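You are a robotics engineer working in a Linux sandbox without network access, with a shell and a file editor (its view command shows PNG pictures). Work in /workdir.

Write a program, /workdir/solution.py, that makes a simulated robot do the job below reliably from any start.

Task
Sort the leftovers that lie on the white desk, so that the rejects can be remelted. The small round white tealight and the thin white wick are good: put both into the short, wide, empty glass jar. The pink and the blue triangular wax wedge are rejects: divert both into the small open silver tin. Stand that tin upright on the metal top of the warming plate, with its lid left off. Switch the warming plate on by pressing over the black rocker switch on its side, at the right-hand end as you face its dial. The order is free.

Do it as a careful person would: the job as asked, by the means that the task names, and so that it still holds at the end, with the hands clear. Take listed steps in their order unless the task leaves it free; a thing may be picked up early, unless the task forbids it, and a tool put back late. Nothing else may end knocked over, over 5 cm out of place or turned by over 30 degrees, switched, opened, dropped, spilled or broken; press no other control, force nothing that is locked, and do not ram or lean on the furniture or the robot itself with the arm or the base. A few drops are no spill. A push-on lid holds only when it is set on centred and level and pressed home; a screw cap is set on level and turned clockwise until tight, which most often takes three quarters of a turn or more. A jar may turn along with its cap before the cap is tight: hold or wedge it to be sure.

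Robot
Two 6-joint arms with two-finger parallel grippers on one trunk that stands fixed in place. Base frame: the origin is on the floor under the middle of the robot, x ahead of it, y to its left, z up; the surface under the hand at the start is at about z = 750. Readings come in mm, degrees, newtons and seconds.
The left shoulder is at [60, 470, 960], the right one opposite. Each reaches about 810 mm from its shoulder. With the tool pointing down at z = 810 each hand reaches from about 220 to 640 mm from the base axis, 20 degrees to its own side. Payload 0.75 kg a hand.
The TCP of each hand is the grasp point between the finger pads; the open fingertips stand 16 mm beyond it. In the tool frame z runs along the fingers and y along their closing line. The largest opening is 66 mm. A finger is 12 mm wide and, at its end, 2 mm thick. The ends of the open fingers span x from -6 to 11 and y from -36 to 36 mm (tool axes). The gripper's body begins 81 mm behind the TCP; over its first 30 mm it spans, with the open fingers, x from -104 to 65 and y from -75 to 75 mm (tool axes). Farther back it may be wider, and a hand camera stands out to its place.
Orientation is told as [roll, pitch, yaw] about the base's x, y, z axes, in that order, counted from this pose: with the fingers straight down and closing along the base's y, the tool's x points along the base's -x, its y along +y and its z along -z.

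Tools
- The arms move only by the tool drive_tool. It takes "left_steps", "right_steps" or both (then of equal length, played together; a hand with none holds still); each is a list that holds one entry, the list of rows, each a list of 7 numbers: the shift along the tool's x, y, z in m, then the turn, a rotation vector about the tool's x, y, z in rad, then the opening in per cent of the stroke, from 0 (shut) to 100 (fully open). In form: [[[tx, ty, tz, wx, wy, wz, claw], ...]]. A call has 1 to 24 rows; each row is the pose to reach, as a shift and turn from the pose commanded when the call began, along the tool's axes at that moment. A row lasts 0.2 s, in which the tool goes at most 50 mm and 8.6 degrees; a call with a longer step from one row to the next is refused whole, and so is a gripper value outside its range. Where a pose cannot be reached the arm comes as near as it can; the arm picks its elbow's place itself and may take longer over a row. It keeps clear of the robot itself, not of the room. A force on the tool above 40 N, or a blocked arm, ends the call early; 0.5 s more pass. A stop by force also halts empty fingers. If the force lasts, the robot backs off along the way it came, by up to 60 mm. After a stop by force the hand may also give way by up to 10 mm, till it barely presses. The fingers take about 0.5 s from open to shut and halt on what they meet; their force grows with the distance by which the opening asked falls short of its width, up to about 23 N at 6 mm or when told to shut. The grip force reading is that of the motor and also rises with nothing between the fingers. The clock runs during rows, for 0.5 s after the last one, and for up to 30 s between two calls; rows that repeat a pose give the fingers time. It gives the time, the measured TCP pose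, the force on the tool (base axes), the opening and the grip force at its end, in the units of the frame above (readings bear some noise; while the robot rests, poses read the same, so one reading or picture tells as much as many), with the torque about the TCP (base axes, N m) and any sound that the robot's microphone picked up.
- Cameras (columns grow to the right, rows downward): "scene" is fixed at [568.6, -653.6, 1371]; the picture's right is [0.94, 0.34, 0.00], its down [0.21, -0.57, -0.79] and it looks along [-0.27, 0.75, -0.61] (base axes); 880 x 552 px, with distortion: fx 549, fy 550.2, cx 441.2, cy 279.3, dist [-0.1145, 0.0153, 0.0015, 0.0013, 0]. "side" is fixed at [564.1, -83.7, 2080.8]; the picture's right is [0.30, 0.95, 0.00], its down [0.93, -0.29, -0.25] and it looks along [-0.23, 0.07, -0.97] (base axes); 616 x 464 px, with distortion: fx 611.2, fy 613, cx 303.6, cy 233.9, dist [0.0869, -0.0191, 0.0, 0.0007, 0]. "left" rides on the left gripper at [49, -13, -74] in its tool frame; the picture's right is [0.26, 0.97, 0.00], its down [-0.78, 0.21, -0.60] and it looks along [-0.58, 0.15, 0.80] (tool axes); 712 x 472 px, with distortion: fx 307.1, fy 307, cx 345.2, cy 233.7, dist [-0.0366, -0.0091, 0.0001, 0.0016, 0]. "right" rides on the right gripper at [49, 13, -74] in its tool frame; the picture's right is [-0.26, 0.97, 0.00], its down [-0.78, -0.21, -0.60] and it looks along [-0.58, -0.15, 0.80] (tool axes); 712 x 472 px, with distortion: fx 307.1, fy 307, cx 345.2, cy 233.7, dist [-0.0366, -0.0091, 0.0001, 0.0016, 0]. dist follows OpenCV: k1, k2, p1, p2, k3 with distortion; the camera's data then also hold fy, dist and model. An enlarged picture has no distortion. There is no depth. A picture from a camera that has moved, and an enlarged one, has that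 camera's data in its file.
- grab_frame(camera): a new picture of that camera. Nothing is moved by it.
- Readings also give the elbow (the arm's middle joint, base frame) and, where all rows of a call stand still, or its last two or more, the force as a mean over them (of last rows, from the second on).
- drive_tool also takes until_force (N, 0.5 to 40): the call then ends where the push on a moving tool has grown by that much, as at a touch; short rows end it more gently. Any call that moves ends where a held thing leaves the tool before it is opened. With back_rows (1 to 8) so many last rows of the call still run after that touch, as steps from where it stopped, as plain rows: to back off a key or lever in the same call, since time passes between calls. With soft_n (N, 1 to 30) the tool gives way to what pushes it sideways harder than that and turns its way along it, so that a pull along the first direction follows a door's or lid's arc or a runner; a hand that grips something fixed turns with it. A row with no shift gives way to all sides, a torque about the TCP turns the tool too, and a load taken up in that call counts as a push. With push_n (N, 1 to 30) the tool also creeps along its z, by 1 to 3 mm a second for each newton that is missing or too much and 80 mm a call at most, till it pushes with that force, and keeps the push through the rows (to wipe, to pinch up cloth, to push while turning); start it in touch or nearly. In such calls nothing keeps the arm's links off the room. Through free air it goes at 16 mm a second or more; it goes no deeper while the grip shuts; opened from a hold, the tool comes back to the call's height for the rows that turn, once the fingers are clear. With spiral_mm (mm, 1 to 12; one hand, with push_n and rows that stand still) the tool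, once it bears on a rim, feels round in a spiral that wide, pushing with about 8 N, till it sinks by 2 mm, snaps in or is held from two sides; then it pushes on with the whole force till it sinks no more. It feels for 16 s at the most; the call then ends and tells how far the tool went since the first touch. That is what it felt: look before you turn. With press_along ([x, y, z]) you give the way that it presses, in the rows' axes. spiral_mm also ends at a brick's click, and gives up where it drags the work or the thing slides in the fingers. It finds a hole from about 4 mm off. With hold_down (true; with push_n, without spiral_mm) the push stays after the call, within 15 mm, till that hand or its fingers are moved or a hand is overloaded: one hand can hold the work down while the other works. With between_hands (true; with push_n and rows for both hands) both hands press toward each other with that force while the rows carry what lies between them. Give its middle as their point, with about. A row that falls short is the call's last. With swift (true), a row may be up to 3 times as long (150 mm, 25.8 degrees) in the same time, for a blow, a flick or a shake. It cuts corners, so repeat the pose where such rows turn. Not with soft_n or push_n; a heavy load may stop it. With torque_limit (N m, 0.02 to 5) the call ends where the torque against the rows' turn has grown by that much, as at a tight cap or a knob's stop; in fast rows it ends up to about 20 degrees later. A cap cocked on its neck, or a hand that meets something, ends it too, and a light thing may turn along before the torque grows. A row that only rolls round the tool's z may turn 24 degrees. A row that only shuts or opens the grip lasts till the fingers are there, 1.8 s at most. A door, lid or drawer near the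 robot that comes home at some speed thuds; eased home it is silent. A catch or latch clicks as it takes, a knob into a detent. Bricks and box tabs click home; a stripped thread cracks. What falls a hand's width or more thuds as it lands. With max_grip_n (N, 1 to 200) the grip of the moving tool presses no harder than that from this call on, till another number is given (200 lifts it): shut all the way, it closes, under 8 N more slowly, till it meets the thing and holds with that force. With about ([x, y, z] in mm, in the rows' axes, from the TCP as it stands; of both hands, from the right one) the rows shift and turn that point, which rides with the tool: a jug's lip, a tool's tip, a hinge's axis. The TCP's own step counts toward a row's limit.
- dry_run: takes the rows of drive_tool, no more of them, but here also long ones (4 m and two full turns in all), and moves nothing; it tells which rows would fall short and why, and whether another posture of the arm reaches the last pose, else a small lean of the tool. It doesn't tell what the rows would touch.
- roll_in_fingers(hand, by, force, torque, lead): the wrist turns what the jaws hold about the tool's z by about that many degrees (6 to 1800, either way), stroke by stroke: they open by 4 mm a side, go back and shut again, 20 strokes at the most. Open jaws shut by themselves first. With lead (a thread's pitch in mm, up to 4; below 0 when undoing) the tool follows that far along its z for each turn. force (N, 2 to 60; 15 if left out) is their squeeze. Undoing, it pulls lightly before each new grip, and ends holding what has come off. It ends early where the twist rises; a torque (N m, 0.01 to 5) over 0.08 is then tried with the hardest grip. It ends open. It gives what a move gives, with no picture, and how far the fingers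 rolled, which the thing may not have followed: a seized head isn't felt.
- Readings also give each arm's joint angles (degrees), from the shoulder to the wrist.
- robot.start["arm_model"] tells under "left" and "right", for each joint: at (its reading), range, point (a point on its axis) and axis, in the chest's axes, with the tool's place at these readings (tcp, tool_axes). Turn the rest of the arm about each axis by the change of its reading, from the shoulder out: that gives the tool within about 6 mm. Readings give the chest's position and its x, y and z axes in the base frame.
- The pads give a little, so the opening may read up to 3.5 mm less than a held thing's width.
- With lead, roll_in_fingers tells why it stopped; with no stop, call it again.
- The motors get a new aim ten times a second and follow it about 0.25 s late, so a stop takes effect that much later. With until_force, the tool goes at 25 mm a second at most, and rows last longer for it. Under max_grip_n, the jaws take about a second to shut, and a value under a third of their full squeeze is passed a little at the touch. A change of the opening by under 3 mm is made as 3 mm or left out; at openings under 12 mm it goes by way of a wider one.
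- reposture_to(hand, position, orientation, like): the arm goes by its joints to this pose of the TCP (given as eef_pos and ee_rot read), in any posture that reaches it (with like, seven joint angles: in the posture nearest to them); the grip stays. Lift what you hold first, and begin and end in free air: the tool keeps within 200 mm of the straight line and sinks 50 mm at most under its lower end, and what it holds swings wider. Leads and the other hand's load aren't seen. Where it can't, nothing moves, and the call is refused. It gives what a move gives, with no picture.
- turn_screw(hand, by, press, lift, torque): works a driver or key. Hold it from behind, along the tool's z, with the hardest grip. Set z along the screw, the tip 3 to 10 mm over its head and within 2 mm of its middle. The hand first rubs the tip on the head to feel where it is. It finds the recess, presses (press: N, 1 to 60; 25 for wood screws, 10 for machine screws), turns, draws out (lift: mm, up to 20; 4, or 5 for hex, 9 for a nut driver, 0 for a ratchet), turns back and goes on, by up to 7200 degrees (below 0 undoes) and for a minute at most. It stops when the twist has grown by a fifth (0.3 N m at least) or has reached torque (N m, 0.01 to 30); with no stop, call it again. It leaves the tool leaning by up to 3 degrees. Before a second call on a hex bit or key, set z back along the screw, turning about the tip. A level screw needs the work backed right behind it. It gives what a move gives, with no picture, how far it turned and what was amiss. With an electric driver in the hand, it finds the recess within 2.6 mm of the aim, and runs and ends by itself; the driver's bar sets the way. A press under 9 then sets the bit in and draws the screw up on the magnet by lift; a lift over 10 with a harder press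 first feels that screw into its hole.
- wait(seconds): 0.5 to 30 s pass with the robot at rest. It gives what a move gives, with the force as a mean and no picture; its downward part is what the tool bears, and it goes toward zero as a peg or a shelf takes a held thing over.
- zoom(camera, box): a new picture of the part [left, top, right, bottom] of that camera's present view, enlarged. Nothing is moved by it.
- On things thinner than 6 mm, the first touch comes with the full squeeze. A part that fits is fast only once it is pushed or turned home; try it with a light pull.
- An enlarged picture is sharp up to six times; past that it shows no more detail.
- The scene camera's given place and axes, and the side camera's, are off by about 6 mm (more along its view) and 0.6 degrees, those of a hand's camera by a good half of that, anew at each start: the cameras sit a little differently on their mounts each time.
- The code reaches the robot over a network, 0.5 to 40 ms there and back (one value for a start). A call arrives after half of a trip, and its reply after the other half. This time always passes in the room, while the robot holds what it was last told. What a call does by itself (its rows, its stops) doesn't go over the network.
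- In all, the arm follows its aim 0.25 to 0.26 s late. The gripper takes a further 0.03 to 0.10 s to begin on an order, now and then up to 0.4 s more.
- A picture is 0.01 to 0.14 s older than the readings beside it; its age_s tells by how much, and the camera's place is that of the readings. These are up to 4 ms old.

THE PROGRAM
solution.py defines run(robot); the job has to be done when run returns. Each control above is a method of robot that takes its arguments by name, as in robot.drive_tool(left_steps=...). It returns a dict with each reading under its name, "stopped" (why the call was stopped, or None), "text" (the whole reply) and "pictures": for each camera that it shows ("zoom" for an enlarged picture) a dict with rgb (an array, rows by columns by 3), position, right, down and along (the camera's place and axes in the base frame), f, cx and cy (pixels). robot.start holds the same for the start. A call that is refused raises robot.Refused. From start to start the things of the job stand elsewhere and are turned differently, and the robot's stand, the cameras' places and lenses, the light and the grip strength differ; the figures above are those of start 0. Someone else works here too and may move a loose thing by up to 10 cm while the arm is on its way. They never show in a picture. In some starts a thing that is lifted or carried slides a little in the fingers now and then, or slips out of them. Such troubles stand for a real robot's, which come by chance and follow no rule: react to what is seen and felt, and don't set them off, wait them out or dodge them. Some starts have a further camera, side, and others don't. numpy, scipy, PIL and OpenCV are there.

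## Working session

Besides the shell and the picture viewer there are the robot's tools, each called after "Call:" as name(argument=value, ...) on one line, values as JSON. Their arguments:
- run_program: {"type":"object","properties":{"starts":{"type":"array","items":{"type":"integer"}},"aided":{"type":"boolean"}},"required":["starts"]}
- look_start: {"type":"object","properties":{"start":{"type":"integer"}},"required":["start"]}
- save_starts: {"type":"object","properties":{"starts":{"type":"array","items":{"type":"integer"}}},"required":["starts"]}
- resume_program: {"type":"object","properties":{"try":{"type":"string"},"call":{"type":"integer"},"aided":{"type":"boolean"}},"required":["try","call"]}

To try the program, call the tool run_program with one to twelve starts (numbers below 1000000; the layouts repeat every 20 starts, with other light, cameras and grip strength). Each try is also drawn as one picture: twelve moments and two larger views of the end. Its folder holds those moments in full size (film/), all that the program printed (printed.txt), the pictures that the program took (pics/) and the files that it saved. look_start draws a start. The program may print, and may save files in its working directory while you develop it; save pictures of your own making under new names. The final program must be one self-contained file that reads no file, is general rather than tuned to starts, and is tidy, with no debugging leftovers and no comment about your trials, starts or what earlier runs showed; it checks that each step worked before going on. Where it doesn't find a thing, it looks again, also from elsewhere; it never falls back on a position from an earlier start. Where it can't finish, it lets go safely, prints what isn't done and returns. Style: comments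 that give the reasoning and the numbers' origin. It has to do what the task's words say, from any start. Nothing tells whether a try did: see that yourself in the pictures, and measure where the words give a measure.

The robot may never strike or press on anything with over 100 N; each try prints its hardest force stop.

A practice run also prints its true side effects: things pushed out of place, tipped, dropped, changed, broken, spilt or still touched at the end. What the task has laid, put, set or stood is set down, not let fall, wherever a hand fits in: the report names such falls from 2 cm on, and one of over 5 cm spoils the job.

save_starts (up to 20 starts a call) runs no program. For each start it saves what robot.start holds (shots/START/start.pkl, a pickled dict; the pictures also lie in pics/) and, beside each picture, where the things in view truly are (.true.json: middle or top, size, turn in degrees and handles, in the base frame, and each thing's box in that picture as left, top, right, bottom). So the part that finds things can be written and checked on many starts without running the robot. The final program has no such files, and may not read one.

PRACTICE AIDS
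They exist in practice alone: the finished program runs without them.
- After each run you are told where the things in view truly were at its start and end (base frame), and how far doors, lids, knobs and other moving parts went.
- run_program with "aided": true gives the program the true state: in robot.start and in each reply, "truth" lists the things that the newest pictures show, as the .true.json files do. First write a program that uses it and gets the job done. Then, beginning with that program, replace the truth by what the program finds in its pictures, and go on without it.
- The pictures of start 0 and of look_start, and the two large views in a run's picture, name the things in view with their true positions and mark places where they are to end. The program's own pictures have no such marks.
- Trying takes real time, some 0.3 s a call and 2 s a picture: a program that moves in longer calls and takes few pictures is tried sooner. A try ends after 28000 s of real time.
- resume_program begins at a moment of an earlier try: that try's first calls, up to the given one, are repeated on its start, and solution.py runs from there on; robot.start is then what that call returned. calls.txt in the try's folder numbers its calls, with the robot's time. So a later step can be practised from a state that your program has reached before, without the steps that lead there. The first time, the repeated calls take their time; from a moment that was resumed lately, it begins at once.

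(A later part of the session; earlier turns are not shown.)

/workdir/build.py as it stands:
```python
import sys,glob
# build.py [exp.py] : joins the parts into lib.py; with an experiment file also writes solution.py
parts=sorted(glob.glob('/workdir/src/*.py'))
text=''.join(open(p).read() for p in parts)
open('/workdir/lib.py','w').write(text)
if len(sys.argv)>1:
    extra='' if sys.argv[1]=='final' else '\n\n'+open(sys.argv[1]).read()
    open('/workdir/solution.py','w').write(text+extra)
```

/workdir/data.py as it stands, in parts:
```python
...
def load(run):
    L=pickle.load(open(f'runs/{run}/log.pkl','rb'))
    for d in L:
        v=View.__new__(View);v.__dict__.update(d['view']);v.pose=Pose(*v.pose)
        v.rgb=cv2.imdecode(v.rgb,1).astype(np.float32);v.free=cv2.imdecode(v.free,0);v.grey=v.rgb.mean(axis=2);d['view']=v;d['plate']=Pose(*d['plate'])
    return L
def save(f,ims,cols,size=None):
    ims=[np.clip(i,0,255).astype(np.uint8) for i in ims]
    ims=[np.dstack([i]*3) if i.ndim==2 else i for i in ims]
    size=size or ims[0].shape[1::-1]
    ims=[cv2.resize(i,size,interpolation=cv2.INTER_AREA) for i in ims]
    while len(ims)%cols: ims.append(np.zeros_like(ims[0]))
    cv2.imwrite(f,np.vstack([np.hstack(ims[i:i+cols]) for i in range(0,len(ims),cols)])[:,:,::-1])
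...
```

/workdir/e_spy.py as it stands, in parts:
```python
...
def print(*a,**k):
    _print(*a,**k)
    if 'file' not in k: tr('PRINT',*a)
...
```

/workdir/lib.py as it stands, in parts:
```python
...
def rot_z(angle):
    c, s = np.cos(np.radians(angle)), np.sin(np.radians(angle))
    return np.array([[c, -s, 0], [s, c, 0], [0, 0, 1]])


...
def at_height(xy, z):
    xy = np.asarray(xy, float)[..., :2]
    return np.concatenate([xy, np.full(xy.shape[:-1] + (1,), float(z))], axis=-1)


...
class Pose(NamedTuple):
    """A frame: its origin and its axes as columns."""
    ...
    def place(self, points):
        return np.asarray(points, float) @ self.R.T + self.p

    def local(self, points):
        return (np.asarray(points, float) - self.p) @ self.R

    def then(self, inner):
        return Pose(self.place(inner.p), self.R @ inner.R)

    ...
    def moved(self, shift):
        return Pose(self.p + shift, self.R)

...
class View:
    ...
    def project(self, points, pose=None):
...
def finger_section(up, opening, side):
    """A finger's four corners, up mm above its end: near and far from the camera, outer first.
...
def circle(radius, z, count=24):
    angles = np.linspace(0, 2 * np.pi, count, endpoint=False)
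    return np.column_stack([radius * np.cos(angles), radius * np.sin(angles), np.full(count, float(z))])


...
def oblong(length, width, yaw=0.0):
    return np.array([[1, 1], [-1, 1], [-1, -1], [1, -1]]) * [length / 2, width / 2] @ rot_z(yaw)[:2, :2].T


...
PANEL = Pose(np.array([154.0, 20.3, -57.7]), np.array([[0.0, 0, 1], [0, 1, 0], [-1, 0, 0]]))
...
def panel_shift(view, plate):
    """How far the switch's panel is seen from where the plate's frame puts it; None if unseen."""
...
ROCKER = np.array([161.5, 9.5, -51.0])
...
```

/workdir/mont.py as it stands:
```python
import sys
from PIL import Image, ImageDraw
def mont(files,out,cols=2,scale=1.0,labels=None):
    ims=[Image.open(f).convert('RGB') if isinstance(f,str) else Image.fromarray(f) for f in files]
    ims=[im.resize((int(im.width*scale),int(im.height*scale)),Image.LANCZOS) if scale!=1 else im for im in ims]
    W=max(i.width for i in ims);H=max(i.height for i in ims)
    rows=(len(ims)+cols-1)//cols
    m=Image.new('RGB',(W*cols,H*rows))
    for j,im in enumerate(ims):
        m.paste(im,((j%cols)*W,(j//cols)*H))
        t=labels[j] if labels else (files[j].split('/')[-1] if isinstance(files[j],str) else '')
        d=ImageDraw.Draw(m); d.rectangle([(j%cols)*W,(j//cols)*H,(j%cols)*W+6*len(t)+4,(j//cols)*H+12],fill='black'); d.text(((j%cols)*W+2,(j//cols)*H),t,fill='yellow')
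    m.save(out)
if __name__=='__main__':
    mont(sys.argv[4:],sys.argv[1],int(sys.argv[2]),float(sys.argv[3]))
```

```bash
cd /workdir && ls runs | tail -8; cat runs/021_start32/trace.txt | cut -c1-220; echo; cat runs/021_start37/trace.txt | cut -c1-220; ls runs/021_start32 runs/021_start32/pics; cat e_spy.py
```

```text
019_start35
019_start36
019_start37
019_start39
020_start32
020_start37
021_start32
021_start37
   53 err [-1.5 -0.3 -0.2  5.5 -0.9  0.4  0.6 -1.6 -0.6 -0.2 -0.1  0.  -0.2 -0.4  0.1] z [-0.8  0.4 -0.5]
   61 panel [2.1 0.3 1. ]
   63 goal [24.   2.1  1. ] is [24.   2.5  2.2] F [  8.3 -23.3   7.1] q [  25.8   59.1   61.4   76.2   39.3 -104.4] panel [0.  2.2 1.4]
   64 goal [7.  2.1 1. ] is [7.  2.  3.3] F [  7.6 -23.1   8. ] q [  27.5   60.    59.3   75.2   38.  -102.1] panel [0.  2.1 1.5]
   66 goal [5.  2.2 0. ] is [4.3 2.1 1.9] F [  8.6 -22.2   6.9] q [  27.7   60.4   58.7   75.    38.  -101.7] panel [0.  2.4 1.4]
   67 goal [ 3.   2.2 -0.4] is [3.1 2.  1.2] F [  8.3 -23.3   7.7] q [  27.8   60.6   58.6   75.    37.9 -101.6] panel [0.  2.3 1.2]
   68 goal [ 1.   2.2 -0.5] is [0.7 2.5 0.9] F [  6.7 -16.6   7. ] q [  28.    60.9   57.9   74.4   37.8 -100.8] panel [0.  2.1 1.5]
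   69 goal [-1.   2.  -0.5] is [0.5 2.9 0.8] F [  7.7 -18.8   6.5] q [  28.1   60.9   57.9   74.5   37.5 -100.8] panel [0.  2.1 1.5]
   70 goal [-3.   1.6 -0.4] is [0.6 5.2 1.1] F [ 3.6 -5.   4.4] q [  28.2   61.    57.8   75.1   36.8 -101.6] panel [0.  2.4 1.2]
   71 goal [-4.9  0.5 -0.4] is [-0.1  5.6  1.1] F [ 4.4 -4.3  4.5] q [  28.3   61.    57.7   75.2   36.6 -101.5] panel [0.  2.5 1.2]
   72 goal [-6.8 -0.5 -0.4] is [-0.5  5.8  0.8] F [ 5.3 -1.8  3.8] q [  28.4   61.    57.8   75.3   36.3 -101.5] panel [-0.   2.5  1.2]
   74 goal [-8.7 -1.5 -0.3] is [-1.4  5.8  0.9] F [1.5 6.9 1.4] q [  28.5   61.    57.8   75.5   36.1 -101.6] panel [-0.   2.   1.4]
   75 goal [-10.6  -2.5  -0.2] is [-1.8  6.1  1. ] F [ 0.4 13.4  0.3] q [  28.6   61.    57.9   75.9   35.8 -101.7] panel [0.  2.5 1.3]
   77   call 57 None ['heard: click']
   77 goal [15.   2.1  8. ] is [15.6  1.1  2.9] F [ -9.   24.5 -12.6] q [  26.7   59.2   60.9   75.7   38.4 -103. ] panel [0.  1.7 1.2]
   79 goal [ 49.7 -26.6  31.5] is [ 50.  -27.2  27. ] F [-7.3 21.8 -9.9] q [  24.    49.3   76.1   81.1   39.9 -111.7] panel [0.  2.1 1.2]
   83 PRINT sw: the POWER lamp is not lit

   45 err [-0.3 -0.2  0.3  2.4 -1.9 -0.  -0.  -0.1 -0.7 -0.3  0.1 -0.  -0.2 -0.5  0.4] z [-0.8  0.4 -0.5]
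   55 panel [0.3 0.  0.5]
   57 goal [24.   0.3  0.5] is [22.6 -1.1  2.5] F [  7.6 -22.2   7.4] q [  24.7   58.7   62.2   81.2   40.4 -106.2] panel [0.  0.  0.9]
   58 goal [7.  0.3 0.5] is [ 5.5 -1.   2.1] F [  7.3 -22.3   8.3] q [  26.4   59.8   59.9   80.5   39.1 -104.1] panel [ 0.  -0.1  0.9]
   60 goal [ 5.   0.9 -0.1] is [ 4.1 -0.4  1. ] F [  8.5 -21.5   7.4] q [  26.5   60.2   59.3   80.1   39.  -103.6] panel [0.  0.4 1. ]
   61 goal [ 3.   1.2 -0.3] is [2.  1.1 0.8] F [  9.4 -22.7   6.8] q [  26.6   60.7   58.4   79.8   39.  -103.1] panel [-0.  -0.2  1. ]
   62 goal [ 1.   0.8 -0.3] is [-0.3  0.8  0.3] F [  9.2 -22.3   7.2] q [  26.9   60.8   58.2   79.6   38.8 -102.8] panel [0.  0.1 1. ]
   63 goal [-1.   0.5 -0.1] is [-0.6  1.2  0.3] F [  8.4 -21.6   7.2] q [  26.9   60.8   58.2   79.6   38.6 -102.6] panel [-0.  0.  1.]
   64 goal [-3.   0.1  0.1] is [-0.6  1.7  0.1] F [ 5.3 -8.2  5.1] q [  27.    60.8   58.2   79.8   38.3 -102.8] panel [0.  0.1 1. ]
   65 goal [-5.  -0.6  0.3] is [-0.7  2.  -0.1] F [  8.6 -13.4   5.5] q [  27.    60.9   58.1   79.6   38.2 -102.5] panel [0.  0.2 0.9]
   66   call 48 None ['heard: click']
   66 goal [-7.  -1.4  0.7] is [-3.4  1.  -0.3] F [  6.3 -10.9   5.1] q [  27.3   60.9   58.    79.5   38.1 -102.2] panel [ 0.  -0.2  1.1]
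   68 goal [15.   0.3  7.5] is [16.5 -0.6  3.4] F [ -8.4  23.4 -11.9] q [  25.3   59.    60.9   79.2   39.9 -103.5] panel [0.  0.1 0.8]
   70 goal [ 49.7 -28.4  31.1] is [ 50.8 -28.8  27.8] F [-6.5 20.4 -9.8] q [  22.5   49.3   75.7   84.4   41.7 -111.9] panel [0.  0.2 0.8]
runs/021_start32:
calls.pkl
calls.txt
film
film.png
log.pkl
pics
printed.txt
solution.py
trace.txt

runs/021_start32/pics:
000_left.json
000_left.png
000_right.json
000_right.png
000_scene.json
000_scene.png
000_side.json
000_side.png
007_right.json
007_right.png
008_scene.json
008_scene.png
012_zoom.json
012_zoom.png
013_zoom.json
013_zoom.png
015_zoom.json
015_zoom.png
018_zoom.json
018_zoom.png
020_zoom.json
020_zoom.png
022_zoom.json
022_zoom.png
025_zoom.json
025_zoom.png
029_zoom.json
029_zoom.png
032_zoom.json
032_zoom.png
034_zoom.json
034_zoom.png
036_zoom.json
036_zoom.png
039_zoom.json
039_zoom.png
043_right.json
043_right.png
045_right.json
045_right.png
047_right.json
047_right.png
049_right.json
049_right.png
052_right.json
052_right.png
054_right.json
054_right.png
056_right.json
056_right.png
058_right.json
058_right.png
060_right.json
060_right.png
063_right.json
063_right.png
065_right.json
065_right.png
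067_right.json
067_right.png
069_right.json
069_right.png
072_right.json
072_right.png
074_zoom.json
074_zoom.png
import pickle,time,sys
np.set_printoptions(precision=1,suppress=True,linewidth=200)
NAMES={'tealight':'tealight','empty candle jar':'jar','waxed wick':'wick','candle tin':'tin','candle tin lid':'lid'}
LOG=[];CALLS=[];JOB=[];TR=open('trace.txt','w')
def tr(*a): print(f'{SPY.t:5.0f}',*a,file=TR,flush=True)
class Spy:
    t=0
    def __init__(s,robot): s.r=robot;s.start=robot.start;s.Refused=robot.Refused;s.T={};s.raw={};s.W={};s.note(robot.start)
    def note(s,r):
        s.t=r.get('time_s',s.t)
        W=[t for t in r.get('truth',[]) if t['name']=='wax wedge' and t['centre'][1]<550]
        if not s.W and len(W)==2: W.sort(key=lambda t:t['centre'][1]);s.W={'pink wedge':W[0],'blue wedge':W[1]}
        elif s.W and W:
            perm=min(itertools.permutations(s.W,len(W)),key=lambda pm:sum(np.linalg.norm(np.subtract(s.W[n]['centre'],t['centre']))**.5 for n,t in zip(pm,W)))
            for n,t in zip(perm,W): s.W[n]=t
        old=dict(s.T);s.T.update(s.W)
        for t in r.get('truth',[]):
            if t['name'] in NAMES: s.T[NAMES[t['name']]]=t
        for n,t in old.items():
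            d=np.subtract(s.T[n]['centre'],t['centre'])
            if np.linalg.norm(d)>4 and JOB and n in JOB[0].places: tr('  MOVED',n,d,[int(np.linalg.norm(a.pose.p-t['centre'])) for a in JOB[0].arms])
    def __getattr__(s,n):
        f=getattr(s.r,n)
        def g(**k):
            r=f(**k);s.note(r);CALLS.append((n,k,r.get('text'),JOB and [(tuple(a.command),a.claw) for a in JOB[0].arms]))
            if r.get('stopped') or 'heard' in r.get('text',''): tr('  call',len(CALLS),r.get('stopped'),[l for l in r['text'].split('\n') if 'heard' in l])
            return r
        return g
def keep(tag,v,arm=None):
    j=JOB[0];d=dict(v.__dict__,pose=tuple(v.pose),rgb=cv2.imencode('.png',v.rgb.astype(np.uint8))[1],free=cv2.imencode('.png',v.free)[1],grey=None)
    LOG.append(dict(tag=tag,view=d,T=dict(SPY.T),places={k:tuple(p) for k,p in j.places.items()},plate=j.plate and tuple(j.plate),arm=arm and (arm.side,tuple(arm.pose),arm.opening,arm.load),held=j.held and (j.held[1],tuple(j.held[2].tool)),done=set(j.done),call=len(CALLS)))
def wrap(cls,name,after=None,before=None):
    f=getattr(cls,name)
    def g(s,*a,**k):
        if before: before(s,*a)
        r=f(s,*a,**k)
        if after: after(s,r,*a)
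        return r
    setattr(cls,name,g)
def caller():
    f=sys._getframe()
    while f:
        if f.f_code.co_name in('survey','spot','follow_up','measure_hold','switch_on'): return f.f_code.co_name+(' '+f.f_locals['name'] if f.f_code.co_name in('spot','measure_hold') else '')
        f=f.f_back
wrap(Arm,'look',lambda s,v,*a: caller() and keep(caller(),v,s))
wrap(FixedCamera,'look',lambda s,v,*a: caller() and keep(caller(),v))
wrap(Desk,'__init__',lambda s,r,*a:JOB.append(s))
def err(n,p):
    if n not in SPY.T: return ''
    t=SPY.T[n];return f' e{(p.p-t["centre"])[:2]}'+('' if n in RINGS else f'{(bearing(p.R[:,0])-t["yaw"]+180)%360-180:.0f}°')
def pl(n,p): return f'{n[:4]}{p.p[:2].round()}'+('' if n in RINGS else f'{bearing(p.R[:,0]):.0f}°')+('' if p.p[2]==DESK else '^')+err(n,p)
wrap(Desk,'survey',lambda s,r,*a:tr('survey',len(CALLS),*[pl(n,p) for n,p in s.places.items()]))
wrap(Desk,'spot',lambda s,r,arm,n:tr(' spot',len(CALLS),bool(r),pl(n,s.places[n]) if n in s.places else n+' lost'))
wrap(Desk,'has_arrived',lambda s,r,n:tr('arrived',n,r,SPY.T.get(n,{}).get('centre'),SPY.T.get(n,{}).get('tilt')))
wrap(Job,'plan',lambda s,r,n:tr('plan',len(CALLS),n,r[0].side,'lean',r[1].lean,'w',r[1].width,r[1].opening,'tilt %.0f'%np.degrees(np.arcsin(r[1].tool.R[2,1])),r[2]))
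wrap(Job,'pick',lambda s,r,n:tr(' picked',len(CALLS),s.held[0].opening))
wrap(Job,'measure_hold',lambda s,r:tr(' hold',s.held[0].opening,s.held[2].tool.inverse().p,'%.0f'%bearing(s.held[2].tool.R[:,1])))
wrap(Job,'let_go',before=lambda s,o:tr(' letgo',len(CALLS),s.held[0].opening,'lean %.0f'%np.degrees(np.arccos(-s.held[0].pose.R[2,2])),'low %.1f'%s.held[0].pose.place(s.held[0].load)[:,2].min()))
wrap(Job,'recover',before=lambda s:tr('RECOVER',len(CALLS),[a.pose.p for a in s.arms],[a.opening for a in s.arms]))
_ps=panel_shift
def panel_shift(v,p):
    r=_ps(v,p);tr('panel',r);return r
_run=run;_print=print
def print(*a,**k):
    _print(*a,**k)
    if 'file' not in k: tr('PRINT',*a)
def run(robot):
    global SPY
    SPY=Spy(robot)
    try: _run(SPY)
    finally: pickle.dump(LOG,open('log.pkl','wb'));pickle.dump(CALLS,open('calls.pkl','wb'))
```

```bash
cd /workdir && cat src/g_find.py src/d_room.py
```

```text
# ------------------------------------------------------------------------------------------
# Finding things. Every view is redrawn from above at the height of the edge that is sought,
# so one outline fits all cameras, and what lies at another height does not add up.
# ------------------------------------------------------------------------------------------

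def circle(radius, z, count=24):
    angles = np.linspace(0, 2 * np.pi, count, endpoint=False)
    return np.column_stack([radius * np.cos(angles), radius * np.sin(angles), np.full(count, float(z))])


# Outlines in each thing's own frame, whose origin lies under its middle where it stands.
# A wedge's tip points along y; the wick's tab is at its -x end.
WEDGE = np.array([[3, 19.5], [-3, 19.5], [-13.3, -5.5], [-12.3, -7], [-17.5, -19.3],
                  [17.5, -19.3], [12.3, -7], [13.3, -5.5]])
WICK_TAB, WICK_END = np.array([-55.0, 0, 7.3]), np.array([55.0, 0, 1.3])
# The round things' sharp edges: the radii at each height.
RINGS = {"tin": {50: (29.5, 32.7), 40: (35.0,)}, "jar": {88: (36.5, 39.8), 4: (38.3,)},
         "lid": {11: (35.4,)}, "tealight": {16: (19.0,)}}


class Sighting(NamedTuple):
    place: Pose
    score: float


class Area(NamedTuple):
    """Where to search: a box on a level, at step mm to the pixel, and outside of some solids."""
    low: np.ndarray
    high: np.ndarray
    level: float = DESK
    step: float = 1.0
    solids: tuple = ()

    def round(self, middle, reach, step):
        """The square about a point, on the same level and outside of the same solids."""
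        return self._replace(low=middle[:2] - reach, high=middle[:2] + reach, step=step)

    def gather(self, views, z, measure):
        """A measure of the views' sheets at z above the level, summed; and how many saw each place."""
        size = np.ceil((self.high - self.low) / self.step).astype(int)
        total, count = np.zeros((*size, 2), np.float32), np.zeros(size, np.float32)
        for view in views:
            shown = np.argwhere(view.sheet(self.low, self.high, self.level + z, 8 * self.step).seen) * 8
            if len(shown) < 6:
                continue
            first, last = np.maximum(shown.min(axis=0) - 8, 0), np.minimum(shown.max(axis=0) + 8, size)
            sheet = view.sheet(self.low + self.step * first, self.low + self.step * (last - 0.5),
                               self.level + z, self.step)
            total[first[0]:last[0], first[1]:last[1]] += measure(sheet) * sheet.seen[..., None]
            count[first[0]:last[0], first[1]:last[1]] += sheet.seen
        return total, count

    def best(self, score, yaw=0.0, rim=0.0):
        """The highest peak of a map over this area, no nearer than rim to its border."""
        spots, heights = peaks(score, 7 / self.step, 0.0)
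        spots = at_height(self.low + self.step * spots, self.level)
        good = np.all((spots[:, :2] > self.low + rim) & (spots[:, :2] < self.high - rim), axis=1)
        for solid in self.solids:
            good &= solid.beside(spots) > 8
        if not good.any():
            return Sighting(ORIGIN, 0.0)
        return Sighting(Pose(spots[good][0], rot_z(yaw)), float(heights[good][0]))


def square(middle, reach, step=0.5, solids=()):
    """The area about a point, on that point's level."""
    return Area(middle[:2] - reach, middle[:2] + reach, middle[2], step, tuple(solids))


def strongest(sightings):
    return max(sightings, key=lambda sighting: sighting.score)


def smooth(image, sigma):
    return cv2.GaussianBlur(np.asarray(image, np.float32), (0, 0), sigma)


def disc(radius):
    return cv2.getStructuringElement(cv2.MORPH_ELLIPSE, (2 * round(radius) + 1,) * 2)


def correlate(image, kernel):
    return cv2.filter2D(np.asarray(image, np.float32), -1, kernel, borderType=cv2.BORDER_CONSTANT)


def edge_field(sheet):
    """The sharp edges' directions as cosine and sine of twice the angle, each about 1 strong.

    Glass and metal are darker or lighter than the desk as the light falls, so neither the
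    sign nor the size of an edge counts.
    """
    tone = smooth(cv2.log(sheet.rgb + 15), 0.7)
    dx, dy = (cv2.Sobel(tone, -1, *order, scale=1 / (8 * sheet.step)) for order in ((0, 1), (1, 0)))
    xx, yy, xy = (cv2.transform(part, np.full((1, 3), 1 / 3)) for part in (dx * dx, dy * dy, dx * dy))
    grain = 3 * np.median((xx + yy)[sheet.seen][::7]) + 0.006 ** 2
    gain = sheet.seen / (cv2.dilate(xx + yy, disc(1 / sheet.step)) + grain)
    field = np.dstack([(xx - yy) * gain, 2 * xy * gain]).astype(np.float32)
    # Soft shadows give the same direction over a broad band, which this takes out.
    return 3 * (field - smooth(field, 2.5 / sheet.step))


def stencil(outlines, step):
    """Closed outlines drawn for correlation: two planes like an edge field's, and their weight."""
    half = int(max(np.abs(outline).max() for outline in outlines) / step) + 5
    planes = np.zeros((2 * half + 1, 2 * half + 1, 3), np.float32)
    for outline in outlines:
        for a, b in zip(outline, np.roll(outline, 1, axis=0)):
            length, twice = np.linalg.norm(b - a), np.radians(2 * bearing(b - a))
            points = np.linspace(a, b, int(3 * length / step) + 2)
            cells = tuple(np.rint(points / step + half).astype(int).T)
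            np.add.at(planes, cells, np.array([-np.cos(twice), -np.sin(twice), 1]) * length / len(points))
    return smooth(planes * len(outlines) / planes[..., 2].sum(), 0.5 / step)


@functools.lru_cache(maxsize=32)
def ring_stencil(radii, step):
    return stencil([circle(radius, 0, 90)[:, :2] for radius in radii], step)


@functools.lru_cache(maxsize=256)
def wedge_stencil(yaw, step):
    return stencil([WEDGE @ rot_z(yaw)[:2, :2].T], step)


def oblong(length, width, yaw=0.0):
    return np.array([[1, 1], [-1, 1], [-1, -1], [1, -1]]) * [length / 2, width / 2] @ rot_z(yaw)[:2, :2].T


def match(field, count, planes):
    """How well an outline fits at each place, and how much of it is seen there."""
    fit = correlate(field[..., 0], planes[..., 0]) + correlate(field[..., 1], planes[..., 1])
    return np.array([fit, correlate(count, planes[..., 2])])


def ring_map(name, views, area):
    fit, seen = sum(match(*area.gather(views, z, edge_field), ring_stencil(radii, area.step))
                    for z, radii in RINGS[name].items())
    # A short arc, or one view among many, fits all sorts of things: what is not seen counts against.
    return fit / (seen + (0.15 + 0.1 * len(views)) * sum(map(len, RINGS[name].values())))


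def tints(sheet):
    """Red over green and green over blue as logarithms, counted from the desk's own tint."""
    tone = cv2.log(smooth(sheet.rgb, 0.7) + 15)
    bright = tone[sheet.seen][::7]
    tone -= np.median(bright[bright[:, 1] >= np.percentile(bright[:, 1], 60)], axis=0)
    return tone[..., 0] - tone[..., 1], tone[..., 1] - tone[..., 2]


def wax_colours(sheet):
    """0 to 1: how like the pink and the blue wax each pixel is.

    Wood is as red as the pink but yellower, and the heat gun is far redder.
    """
    red, yellow = tints(sheet)
    return np.dstack([np.clip((depth - 1.5 * np.abs(yellow) - 0.03) / 0.1, 0, 1) * (depth < 0.75)
                      for depth in (red, -red)])


def wax_map(name, views, area, z=6.0):
    colours, count = area.gather(views, z, wax_colours)
    return colours[..., int(name == "blue wedge")] / (count + 0.1)


def find_wedge(name, views, area):
    """First by its colour, which fills a spot but little of what lies round it; then by its outline."""
    colour = wax_map(name, views, area)
    blob = area.best(smooth(colour, 7 / area.step) - smooth(colour, 21 / area.step))
    if blob.score < 0.15:
        return Sighting(ORIGIN, 0.0)
    near = area.round(blob.place.p, 40, 0.5)
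    field, count = near.gather(views, 6.0, edge_field)
    maps = ((match(field, count, wedge_stencil(yaw, 0.5)), yaw) for yaw in range(0, 360, 3))
    return strongest(near.best(fit / (seen + 0.25), yaw, 27) for (fit, seen), yaw in maps)


def thin_lines(sheet):
    """Two maps: of thin lines yellower or darker than the light ground beside them, and of dark spots."""
    brush, broad = disc(3.5 / sheet.step), np.ones((2 * int(10 / sheet.step) + 1,) * 2)
    shade, yellow = cv2.log(smooth(sheet.rgb[..., 2], 0.7) + 15), sum(tints(sheet))
    ground = cv2.morphologyEx(shade, cv2.MORPH_CLOSE, brush)
    # The gap between the plank and the desk shows the floor as a thin yellow line, too.
    light = ground > np.percentile(shade[sheet.seen][::7], 80) - 0.7
    light = cv2.erode(np.uint8(light), brush, borderValue=0)
    lines = 0
    for sign, least in ((ground - shade, 0.04), (cv2.morphologyEx(yellow, cv2.MORPH_TOPHAT, brush), 0.02)):
        grain = np.median(sign[sheet.seen][::7])
        lines = lines + 0.5 * np.tanh((sign - grain) / (least + 3 * grain))
    return np.dstack([lines * light, np.tanh(cv2.morphologyEx(shade, cv2.MORPH_BLACKHAT, broad) / 0.3)])


@functools.lru_cache(maxsize=512)
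def wick_stencil(yaw, step):
    """The wick's line less the bare desk beside it and beyond its ends; and the line alone."""
    half = int(66 / step)
    grid = step * (np.moveaxis(np.indices((2 * half + 1,) * 2), 0, -1) - half)
    along, across = np.abs(np.moveaxis(grid @ rot_z(yaw)[:2, :2], -1, 0))
    line = np.exp(-0.5 * (across / max(1.1, step)) ** 2)
    within, beyond = line * (along < 55), line * (np.abs(along - 60) < 5)
    beside = np.exp(-0.5 * ((across - 8) / 2) ** 2) * (along < 45)
    return np.dstack([(within - beyond) / within.sum() - beside / beside.sum(), within / within.sum()]).astype(np.float32)


def fit_wick(views, area, yaws, rim=0.0):
    """The best fit of the wick's line at one of these turns; which end is the tab is left open."""
    lines, count = area.gather(views, 4.3, thin_lines)
    lines = lines[..., 0] / np.maximum(count, 1)
    stencils = ((wick_stencil(yaw, area.step), yaw) for yaw in yaws)
    return strongest(area.best(correlate(lines, planes[..., 0]) / (0.3 + 0.7 * correlate(count > 0, planes[..., 1])),
                               yaw, rim) for planes, yaw in stencils)


def wick_near(views, area, place):
    """The wick, if it lies within 25 mm and 14 degrees of this place."""
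    yaw = round(bearing(place.R[:, 0]))
    place, score = fit_wick(views, area.round(place.p, 90, 0.7), range(yaw - 14, yaw + 15), 65)
    if not score:
        return Sighting(place, score)
    near = area.round(place.p, 80, 1.0)
    dark, count = near.gather(views, WICK_TAB[2], thin_lines)
    # The tab is a grey disc of 14 mm; the free end has bare desk on both sides.
    beside = np.array([[x, y, 0] for x in range(50, 61) for y in (-6, -5, -4, -3, 3, 4, 5, 6)])
    ends = (place.place([-beside, beside])[..., :2] - near.low)[..., ::-1]
    tab, other = sample(dark[..., 1] / np.maximum(count, 1), ends).mean(axis=1)
    turned = other > tab + 0.05 and sample(count, ends).min() > 0.5
    return Sighting(Pose(place.p, place.R @ rot_z(180 * turned)), score)


def find_wick(views, area):
    rough = fit_wick(views, area._replace(step=1.5), range(0, 180, 4))
    return wick_near(views, area, rough.place) if rough.score else rough


# The least score that counts as a sighting: above what shadows and other things' edges give.
# Big things come first, for each one that is found is ruled out as a place for the rest.
LEAST = {"jar": 0.14, "tin": 0.14, "lid": 0.17, "tealight": 0.22, "pink wedge": 0.25, "blue wedge": 0.25,
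         "wick": 0.38}


def find(name, views, *areas, near=None):
    """A thing's place in one of the areas, or None. Near is where the wick is expected."""
    def sight(area):
        if name in RINGS:
            return area.best(ring_map(name, views, area))
        if name == "wick":
            return wick_near(views, area, near) if near else find_wick(views, area)
        return find_wedge(name, views, area)

    place, score = strongest(map(sight, areas))
    return place if score > LEAST[name] else None


def lies_inside(name, view, foot):
    """Whether a view from above shows a thing in the vessel that stands at foot."""
    if name == "tealight":
        # A ring near the middle of the jar's 7 mm thick floor, and white against that grey floor.
        area = square(foot + 7 * UP, 60)
        place, score = area.best(ring_map(name, [view], area), rim=40)
        wax, floor = (np.median(sample(view.grey, view.project(place.place(circle(r, 16))))) for r in (14, 23))
        return score > LEAST[name] and wax > 1.15 * floor
    if name == "wick":
        # All of the jar's own edges are round, and the wick runs straight through its middle.
        area = square(foot, 60)
        field, count = area.gather([view], 50, edge_field)
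        maps = (match(field, count, stencil([oblong(50, 2.8, yaw)], area.step)) for yaw in range(0, 180, 3))
        return max(area.best(fit / (seen + 0.25), rim=42).score for fit, seen in maps) > 0.3
    # A tenth of a wedge's 780 square mm, seen through the tin's mouth.
    area = square(foot, 85)
    colour = wax_map(name, [view], area, 50)
    mouth = np.hypot(*(np.indices(colour.shape) * area.step - 85)) < 28
    return colour[mouth].sum() * area.step ** 2 > 78


# Two upright faces of the plate's housing, as frames with x down and z out of the face:
# at the middle of the black panel round the rocker, and at the POWER lamp beside the dial.
PANEL = Pose(np.array([154.0, 20.3, -57.7]), np.array([[0.0, 0, 1], [0, 1, 0], [-1, 0, 0]]))
LAMP = Pose(np.array([-93.5, -81.0, -65.0]), np.array([[0.0, 1, 0], [0, 0, -1], [-1, 0, 0]]))


def panel_shift(view, plate):
    """How far the switch's panel is seen from where the plate's frame puts it; None if unseen."""
    face, area = plate.then(PANEL), square(np.zeros(3), 50)
    field, count = area.gather([view.within(face)], 0, edge_field)
    fit, seen = match(field, count, stencil([oblong(37.5, 61.5)], area.step))
    place, score = area.best(fit / (seen + 0.25), rim=40)
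    return face.R @ place.p if score > 0.45 else None


def lamp_is_lit(view, plate):
    """Unlit the lamp is dark red, a third as green as the light housing; lit it outshines it."""
    green = view.within(plate.then(LAMP)).sheet([-30, -30], [30, 30], 0, 0.5).rgb[..., 1]
    distance = np.hypot(*(np.indices(green.shape) * 0.5 - 30))
    return np.median(green[distance < 3.5]) > 0.75 * np.percentile(green[distance > 12], 90)


# ------------------------------------------------------------------------------------------
# The shapes of the gripper and of what it must keep clear of
# ------------------------------------------------------------------------------------------

STROKE = 66.0
TIP = np.array([3.6, 0.0, 16.3])    # midway between the fingertips' ends, in the tool frame


def finger_section(up, opening, side):
    """A finger's four corners, up mm above its end: near and far from the camera, outer first.

    The fingers are wedges. The slopes are those of their outline in the hand cameras.
    """
    near, far = 8.5 + 0.22 * up, -1.2 - 0.34 * up
    outer, inner = opening / 2 + 2.6 + 0.39 * min(up, 62), opening / 2 + 0.09 * up
    return np.array([[x, side * y, TIP[2] - up] for y in (outer, inner) for x in (near, far)])


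def block(*spans):
    """Points on the faces of a box, about 20 mm apart."""
    ticks = [np.linspace(a, b, 2 + int((b - a) / 20)) for a, b in spans]
    points = np.array(list(itertools.product(*ticks)))
    return points[np.any((points == points.min(axis=0)) | (points == points.max(axis=0)), axis=1)]


# The rail, the camera, the bracket opposite the camera and the wrist.
HAND_BODY = np.vstack([block((-45, 30), (-75, 75), (-110, -81)), block((28, 68), (-36, 36), (-95, -60)),
                       block((-128, -65), (-28, 28), (-135, -92)), block((-45, 45), (-45, 45), (-240, -110))])


@functools.lru_cache(maxsize=64)
def gripper_points(opening):
    sections = [finger_section(up, opening, side) for up in range(0, 97, 6) for side in (-1, 1)]
    outer_middles = [section[:2].mean(axis=0) for section in sections]
    return np.vstack(sections + outer_middles + [HAND_BODY])


class Slab(NamedTuple):
    """An upright box: a span along each level axis of a frame, and its top."""
    frame: Pose
    along: tuple
    across: tuple
    top: float

    def beside(self, points):
        x, y, _ = self.frame.local(points).T
        x, y = np.maximum(self.along[0] - x, x - self.along[1]), np.maximum(self.across[0] - y, y - self.across[1])
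        return np.hypot(np.maximum(x, 0), np.maximum(y, 0)) + np.minimum(np.maximum(x, y), 0)


class Drum(NamedTuple):
    """An upright cylinder."""
    centre: np.ndarray
    radius: float
    top: float

    def beside(self, points):
        return np.hypot(points[..., 0] - self.centre[0], points[..., 1] - self.centre[1]) - self.radius


def clearance(points, solids, enough=20.0):
    """The least distance from the points to the solids, up to enough; below zero inside one."""
    points, least = points.reshape(-1, 3), enough
    middle = points.mean(axis=0)
    extent = np.abs(points[:, :2] - middle[:2]).max() * 1.42
    for solid in solids:
        low = points[points[:, 2] < solid.top + least] if solid.beside(middle) < extent + least else []
        if len(low):
            beside, above = solid.beside(low), low[:, 2] - solid.top
            gap = np.hypot(np.maximum(beside, 0), np.maximum(above, 0)) + np.minimum(np.maximum(beside, above), 0)
            least = min(least, float(gap.min()))
    return least


# The plank that carries both arms juts out over the desk's near edge.
PLANK = Slab(ORIGIN, (-200, 178), (-700, 700), 834.0)

# The warming plate in its own frame: the origin is the middle of its metal top, x runs to the
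# switch's end and y away from the dial.
PLATE_TOP = 862.0
HOLES = np.array([[(i - 5.5) * 12.09, (j - 2) * 12.2, 0] for i in range(12) for j in range(5)])


def plate_solids(plate):
    """Its housing, top and dial, the heat gun beside it, and the carton and stock behind it."""
    return [Slab(plate, (-140, 158), (-81, 81), 843.0), Slab(plate, (-100, 100), (-52, 52), PLATE_TOP),
            Slab(plate, (0, 45), (-98, -80), 815.0), Slab(plate, (-430, -160), (-70, 70), 812.0),
            Slab(plate, (-400, 400), (135, 600), 985.0)]
```

```bash
cd /workdir && python3 mont.py /tmp/m.png 2 1.0 runs/021_start32/pics/054_right.png runs/021_start32/pics/067_right.png runs/021_start37/pics/$(ls runs/021_start37/pics | grep right.png | tail -5 | head -1) runs/021_start37/pics/$(ls runs/021_start37/pics | grep right.png | tail -3 | head -1)
```

```text
(no output)
```

View /tmp/m.png

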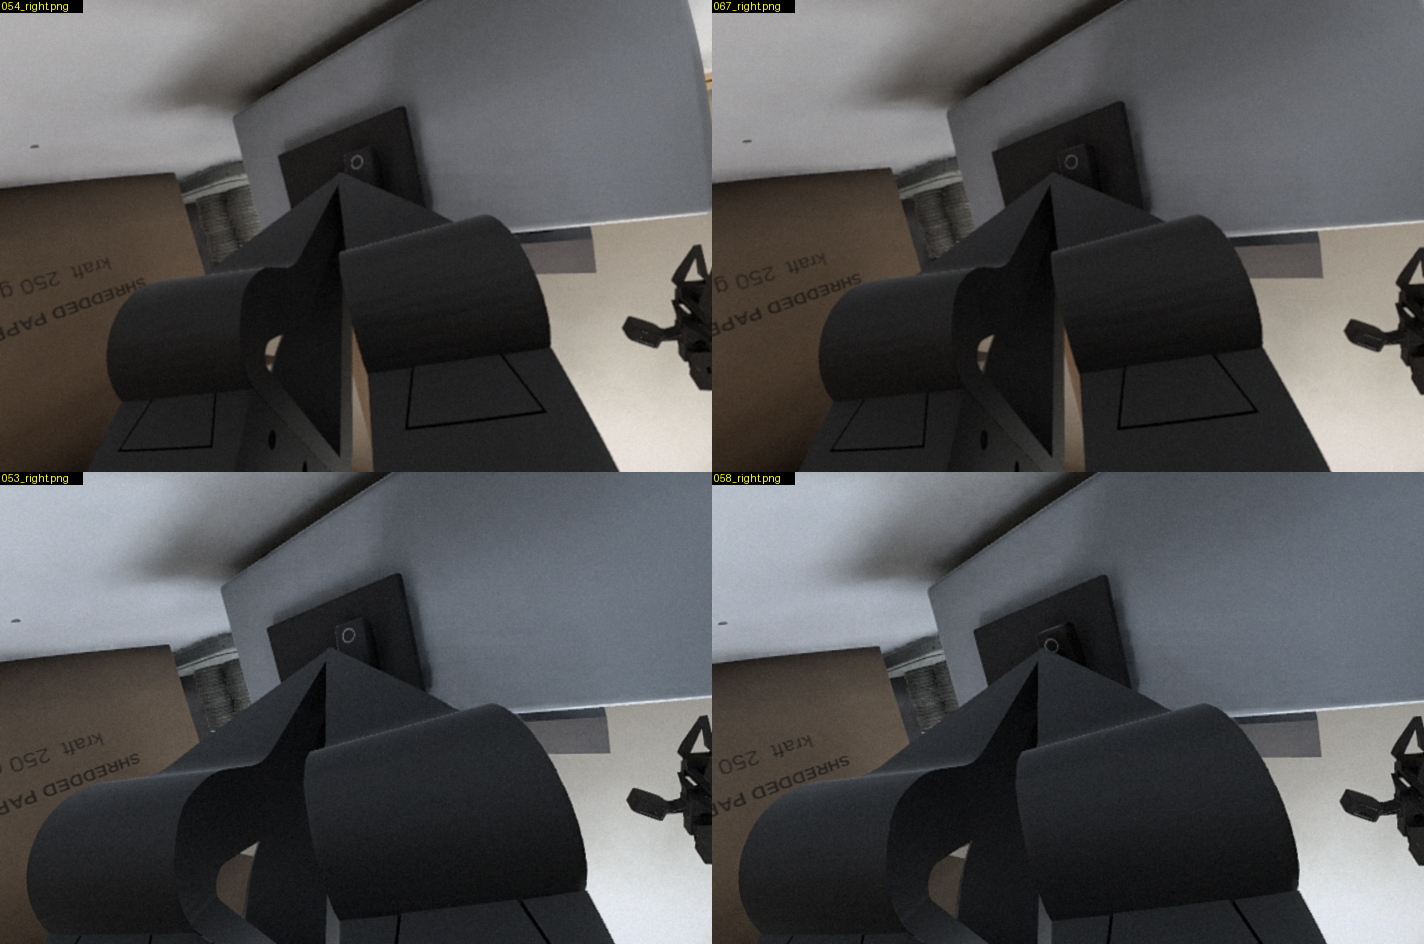

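```bash
cd /workdir && cat data.py; cat t_sw.py; python3 - <<'E'
import json
d=json.load(open('shots/12/pics/000_scene.true.json'))
for t in (d if isinstance(d,list) else d.get('things',d)):
    if 'plate' in str(t) or 'switch' in str(t) or 'rocker' in str(t): print(t)
E
```

```text
import pickle,glob,cv2,numpy as np
from lib import *
np.set_printoptions(precision=1,suppress=True,linewidth=200)
def load(run):
    L=pickle.load(open(f'runs/{run}/log.pkl','rb'))
    for d in L:
        v=View.__new__(View);v.__dict__.update(d['view']);v.pose=Pose(*v.pose)
        v.rgb=cv2.imdecode(v.rgb,1).astype(np.float32);v.free=cv2.imdecode(v.free,0);v.grey=v.rgb.mean(axis=2);d['view']=v;d['plate']=Pose(*d['plate'])
    return L
def save(f,ims,cols,size=None):
    ims=[np.clip(i,0,255).astype(np.uint8) for i in ims]
    ims=[np.dstack([i]*3) if i.ndim==2 else i for i in ims]
    size=size or ims[0].shape[1::-1]
    ims=[cv2.resize(i,size,interpolation=cv2.INTER_AREA) for i in ims]
    while len(ims)%cols: ims.append(np.zeros_like(ims[0]))
    cv2.imwrite(f,np.vstack([np.hstack(ims[i:i+cols]) for i in range(0,len(ims),cols)])[:,:,::-1])
def truth(d,n):
    t=d['T'][n];return Pose(at_height(t['centre'],DESK),rot_z(t['yaw']))
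from lib import *
import pickle
from mont import mont
V,pl=pickle.load(open('runs/012_start0/V.pkl','rb'));pl=Pose(*pl);ims=[]
for k,d in enumerate(V):
    v=View.__new__(View);v.__dict__.update(d);v.pose=Pose(*d['pose'])
    if k%2==0: continue
    for u in (154,160):
        g=np.stack(np.meshgrid(np.arange(-25,70,.2),np.arange(-25,-85,-.2)),-1);P=pl.place(np.concatenate([np.full(g.shape[:2]+(1,),u),g],-1))
        im=cv2.remap(v.rgb,v.project(P).astype(np.float32),None,cv2.INTER_LINEAR);im=(255*(im/255)**.55).astype(np.uint8)
        for t in range(-20,70,10): cv2.line(im,((t+25)*5,0),((t+25)*5,8+8*(t==0)),(255,0,0))
        for t in range(-30,-85,-10): cv2.line(im,(0,(-25-t)*5),(8+8*(t==-50),(-25-t)*5),(255,0,0))
        ims.append(im)
mont(ims,'/tmp/b.png',2)
{'name': 'warming plate', 'top': [587.0, 109.0, 862.0], 'size': [200.0, 104.0], 'yaw': -82.0}
{'name': 'warming plate switch', 'centre': [618.0, -44.0, 806.0], 'moves': 'turns', 'axis': [-0.99, -0.14, 0.0], 'pivot': [617.0, -43.0, 806.0], 'now': -0.0, 'shut_open': [0.0, 24.0], 'box': [538, 360, 547, 375]}
{'name': 'warming plate dial', 'centre': [502.0, 75.0, 795.0], 'handles': [[499.0, 75.0, 795.0]], 'moves': 'turns', 'axis': [0.99, 0.14, 0.0], 'pivot': [512.0, 77.0, 795.0], 'now': 0.0, 'shut_open': [0.0, 210.0]}
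{'name': 'warming plate', 'centre': [591.0, 101.0, 806.0], 'size': [292.0, 162.0, 112.0], 'yaw': -82.0, 'tilt': 0, 'foot_top_z': [750.0, 862.0], 'box': [498, 245, 704, 420]}
```

```bash
cd /workdir && python3 build.py >/dev/null; cat > t_sw2.py <<'E'
from data import *
import json
C=[]
for s in range(20):
    d=json.load(open(f'shots/{s}/pics/000_scene.true.json'));d=d if isinstance(d,list) else d['things']
    top=[t for t in d if 'top' in t and t['name']=='warming plate'];sw=[t for t in d if t['name']=='warming plate switch']
    if top and sw:
        ax=np.array(sw[0]['axis']);P=Pose(np.array(top[0]['top']),rot_z(top[0]['yaw']));C.append([*P.local(np.array(sw[0]['centre'])),*P.local(np.array(sw[0]['pivot']))])
print(len(C),np.mean(C,0),np.std(C,0))
ims=[]
for run in('021_start32','021_start37'):
    L=[d for d in load(run) if d['tag']=='press']
    for k in (0,4,len(L)-3):
        d=L[k];v=d['view'];pl=d['plate'];sh=panel_shift(v,pl);pl=pl.moved(sh);arm=Pose(*d['arm'][1])
        c=v.project(pl.place(ROCKER));S=5;o=c-[60,60]
        im=cv2.warpAffine(v.rgb,np.array([[S,0,-o[0]*S],[0,S,-o[1]*S]]),(600,600),flags=cv2.INTER_CUBIC);im=np.ascontiguousarray((255*(np.clip(im,0,255)/140)**.7).clip(0,255).astype(np.uint8))
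        def pt(P,col,r=3):
            for q in v.project(P).reshape(-1,2): cv2.circle(im,tuple(((q-o)*S).astype(int)),r,col,-1)
        pt(pl.place(ROCKER),(255,0,0),5)
        pt(pl.place(np.array([[159,9.2+a,-56+b] for a in(-5.5,0,5.5) for b in(-9,0,9)])),(255,255,0),2)
        pt(arm.place(np.vstack([finger_section(0,d['arm'][2],s) for s in(-1,1)])),(0,255,0))
        pt(pl.then(PANEL).place(at_height(oblong(37.5,61.5),0)),(0,255,255))
        ims.append(im)
save('/tmp/m.png',ims,3)
E
python3 t_sw2.py
```

```text
20 [156.2   9.4 -56.  154.7   8.6 -56. ] [0.5 0.1 0.  0.  0.  0. ]
```

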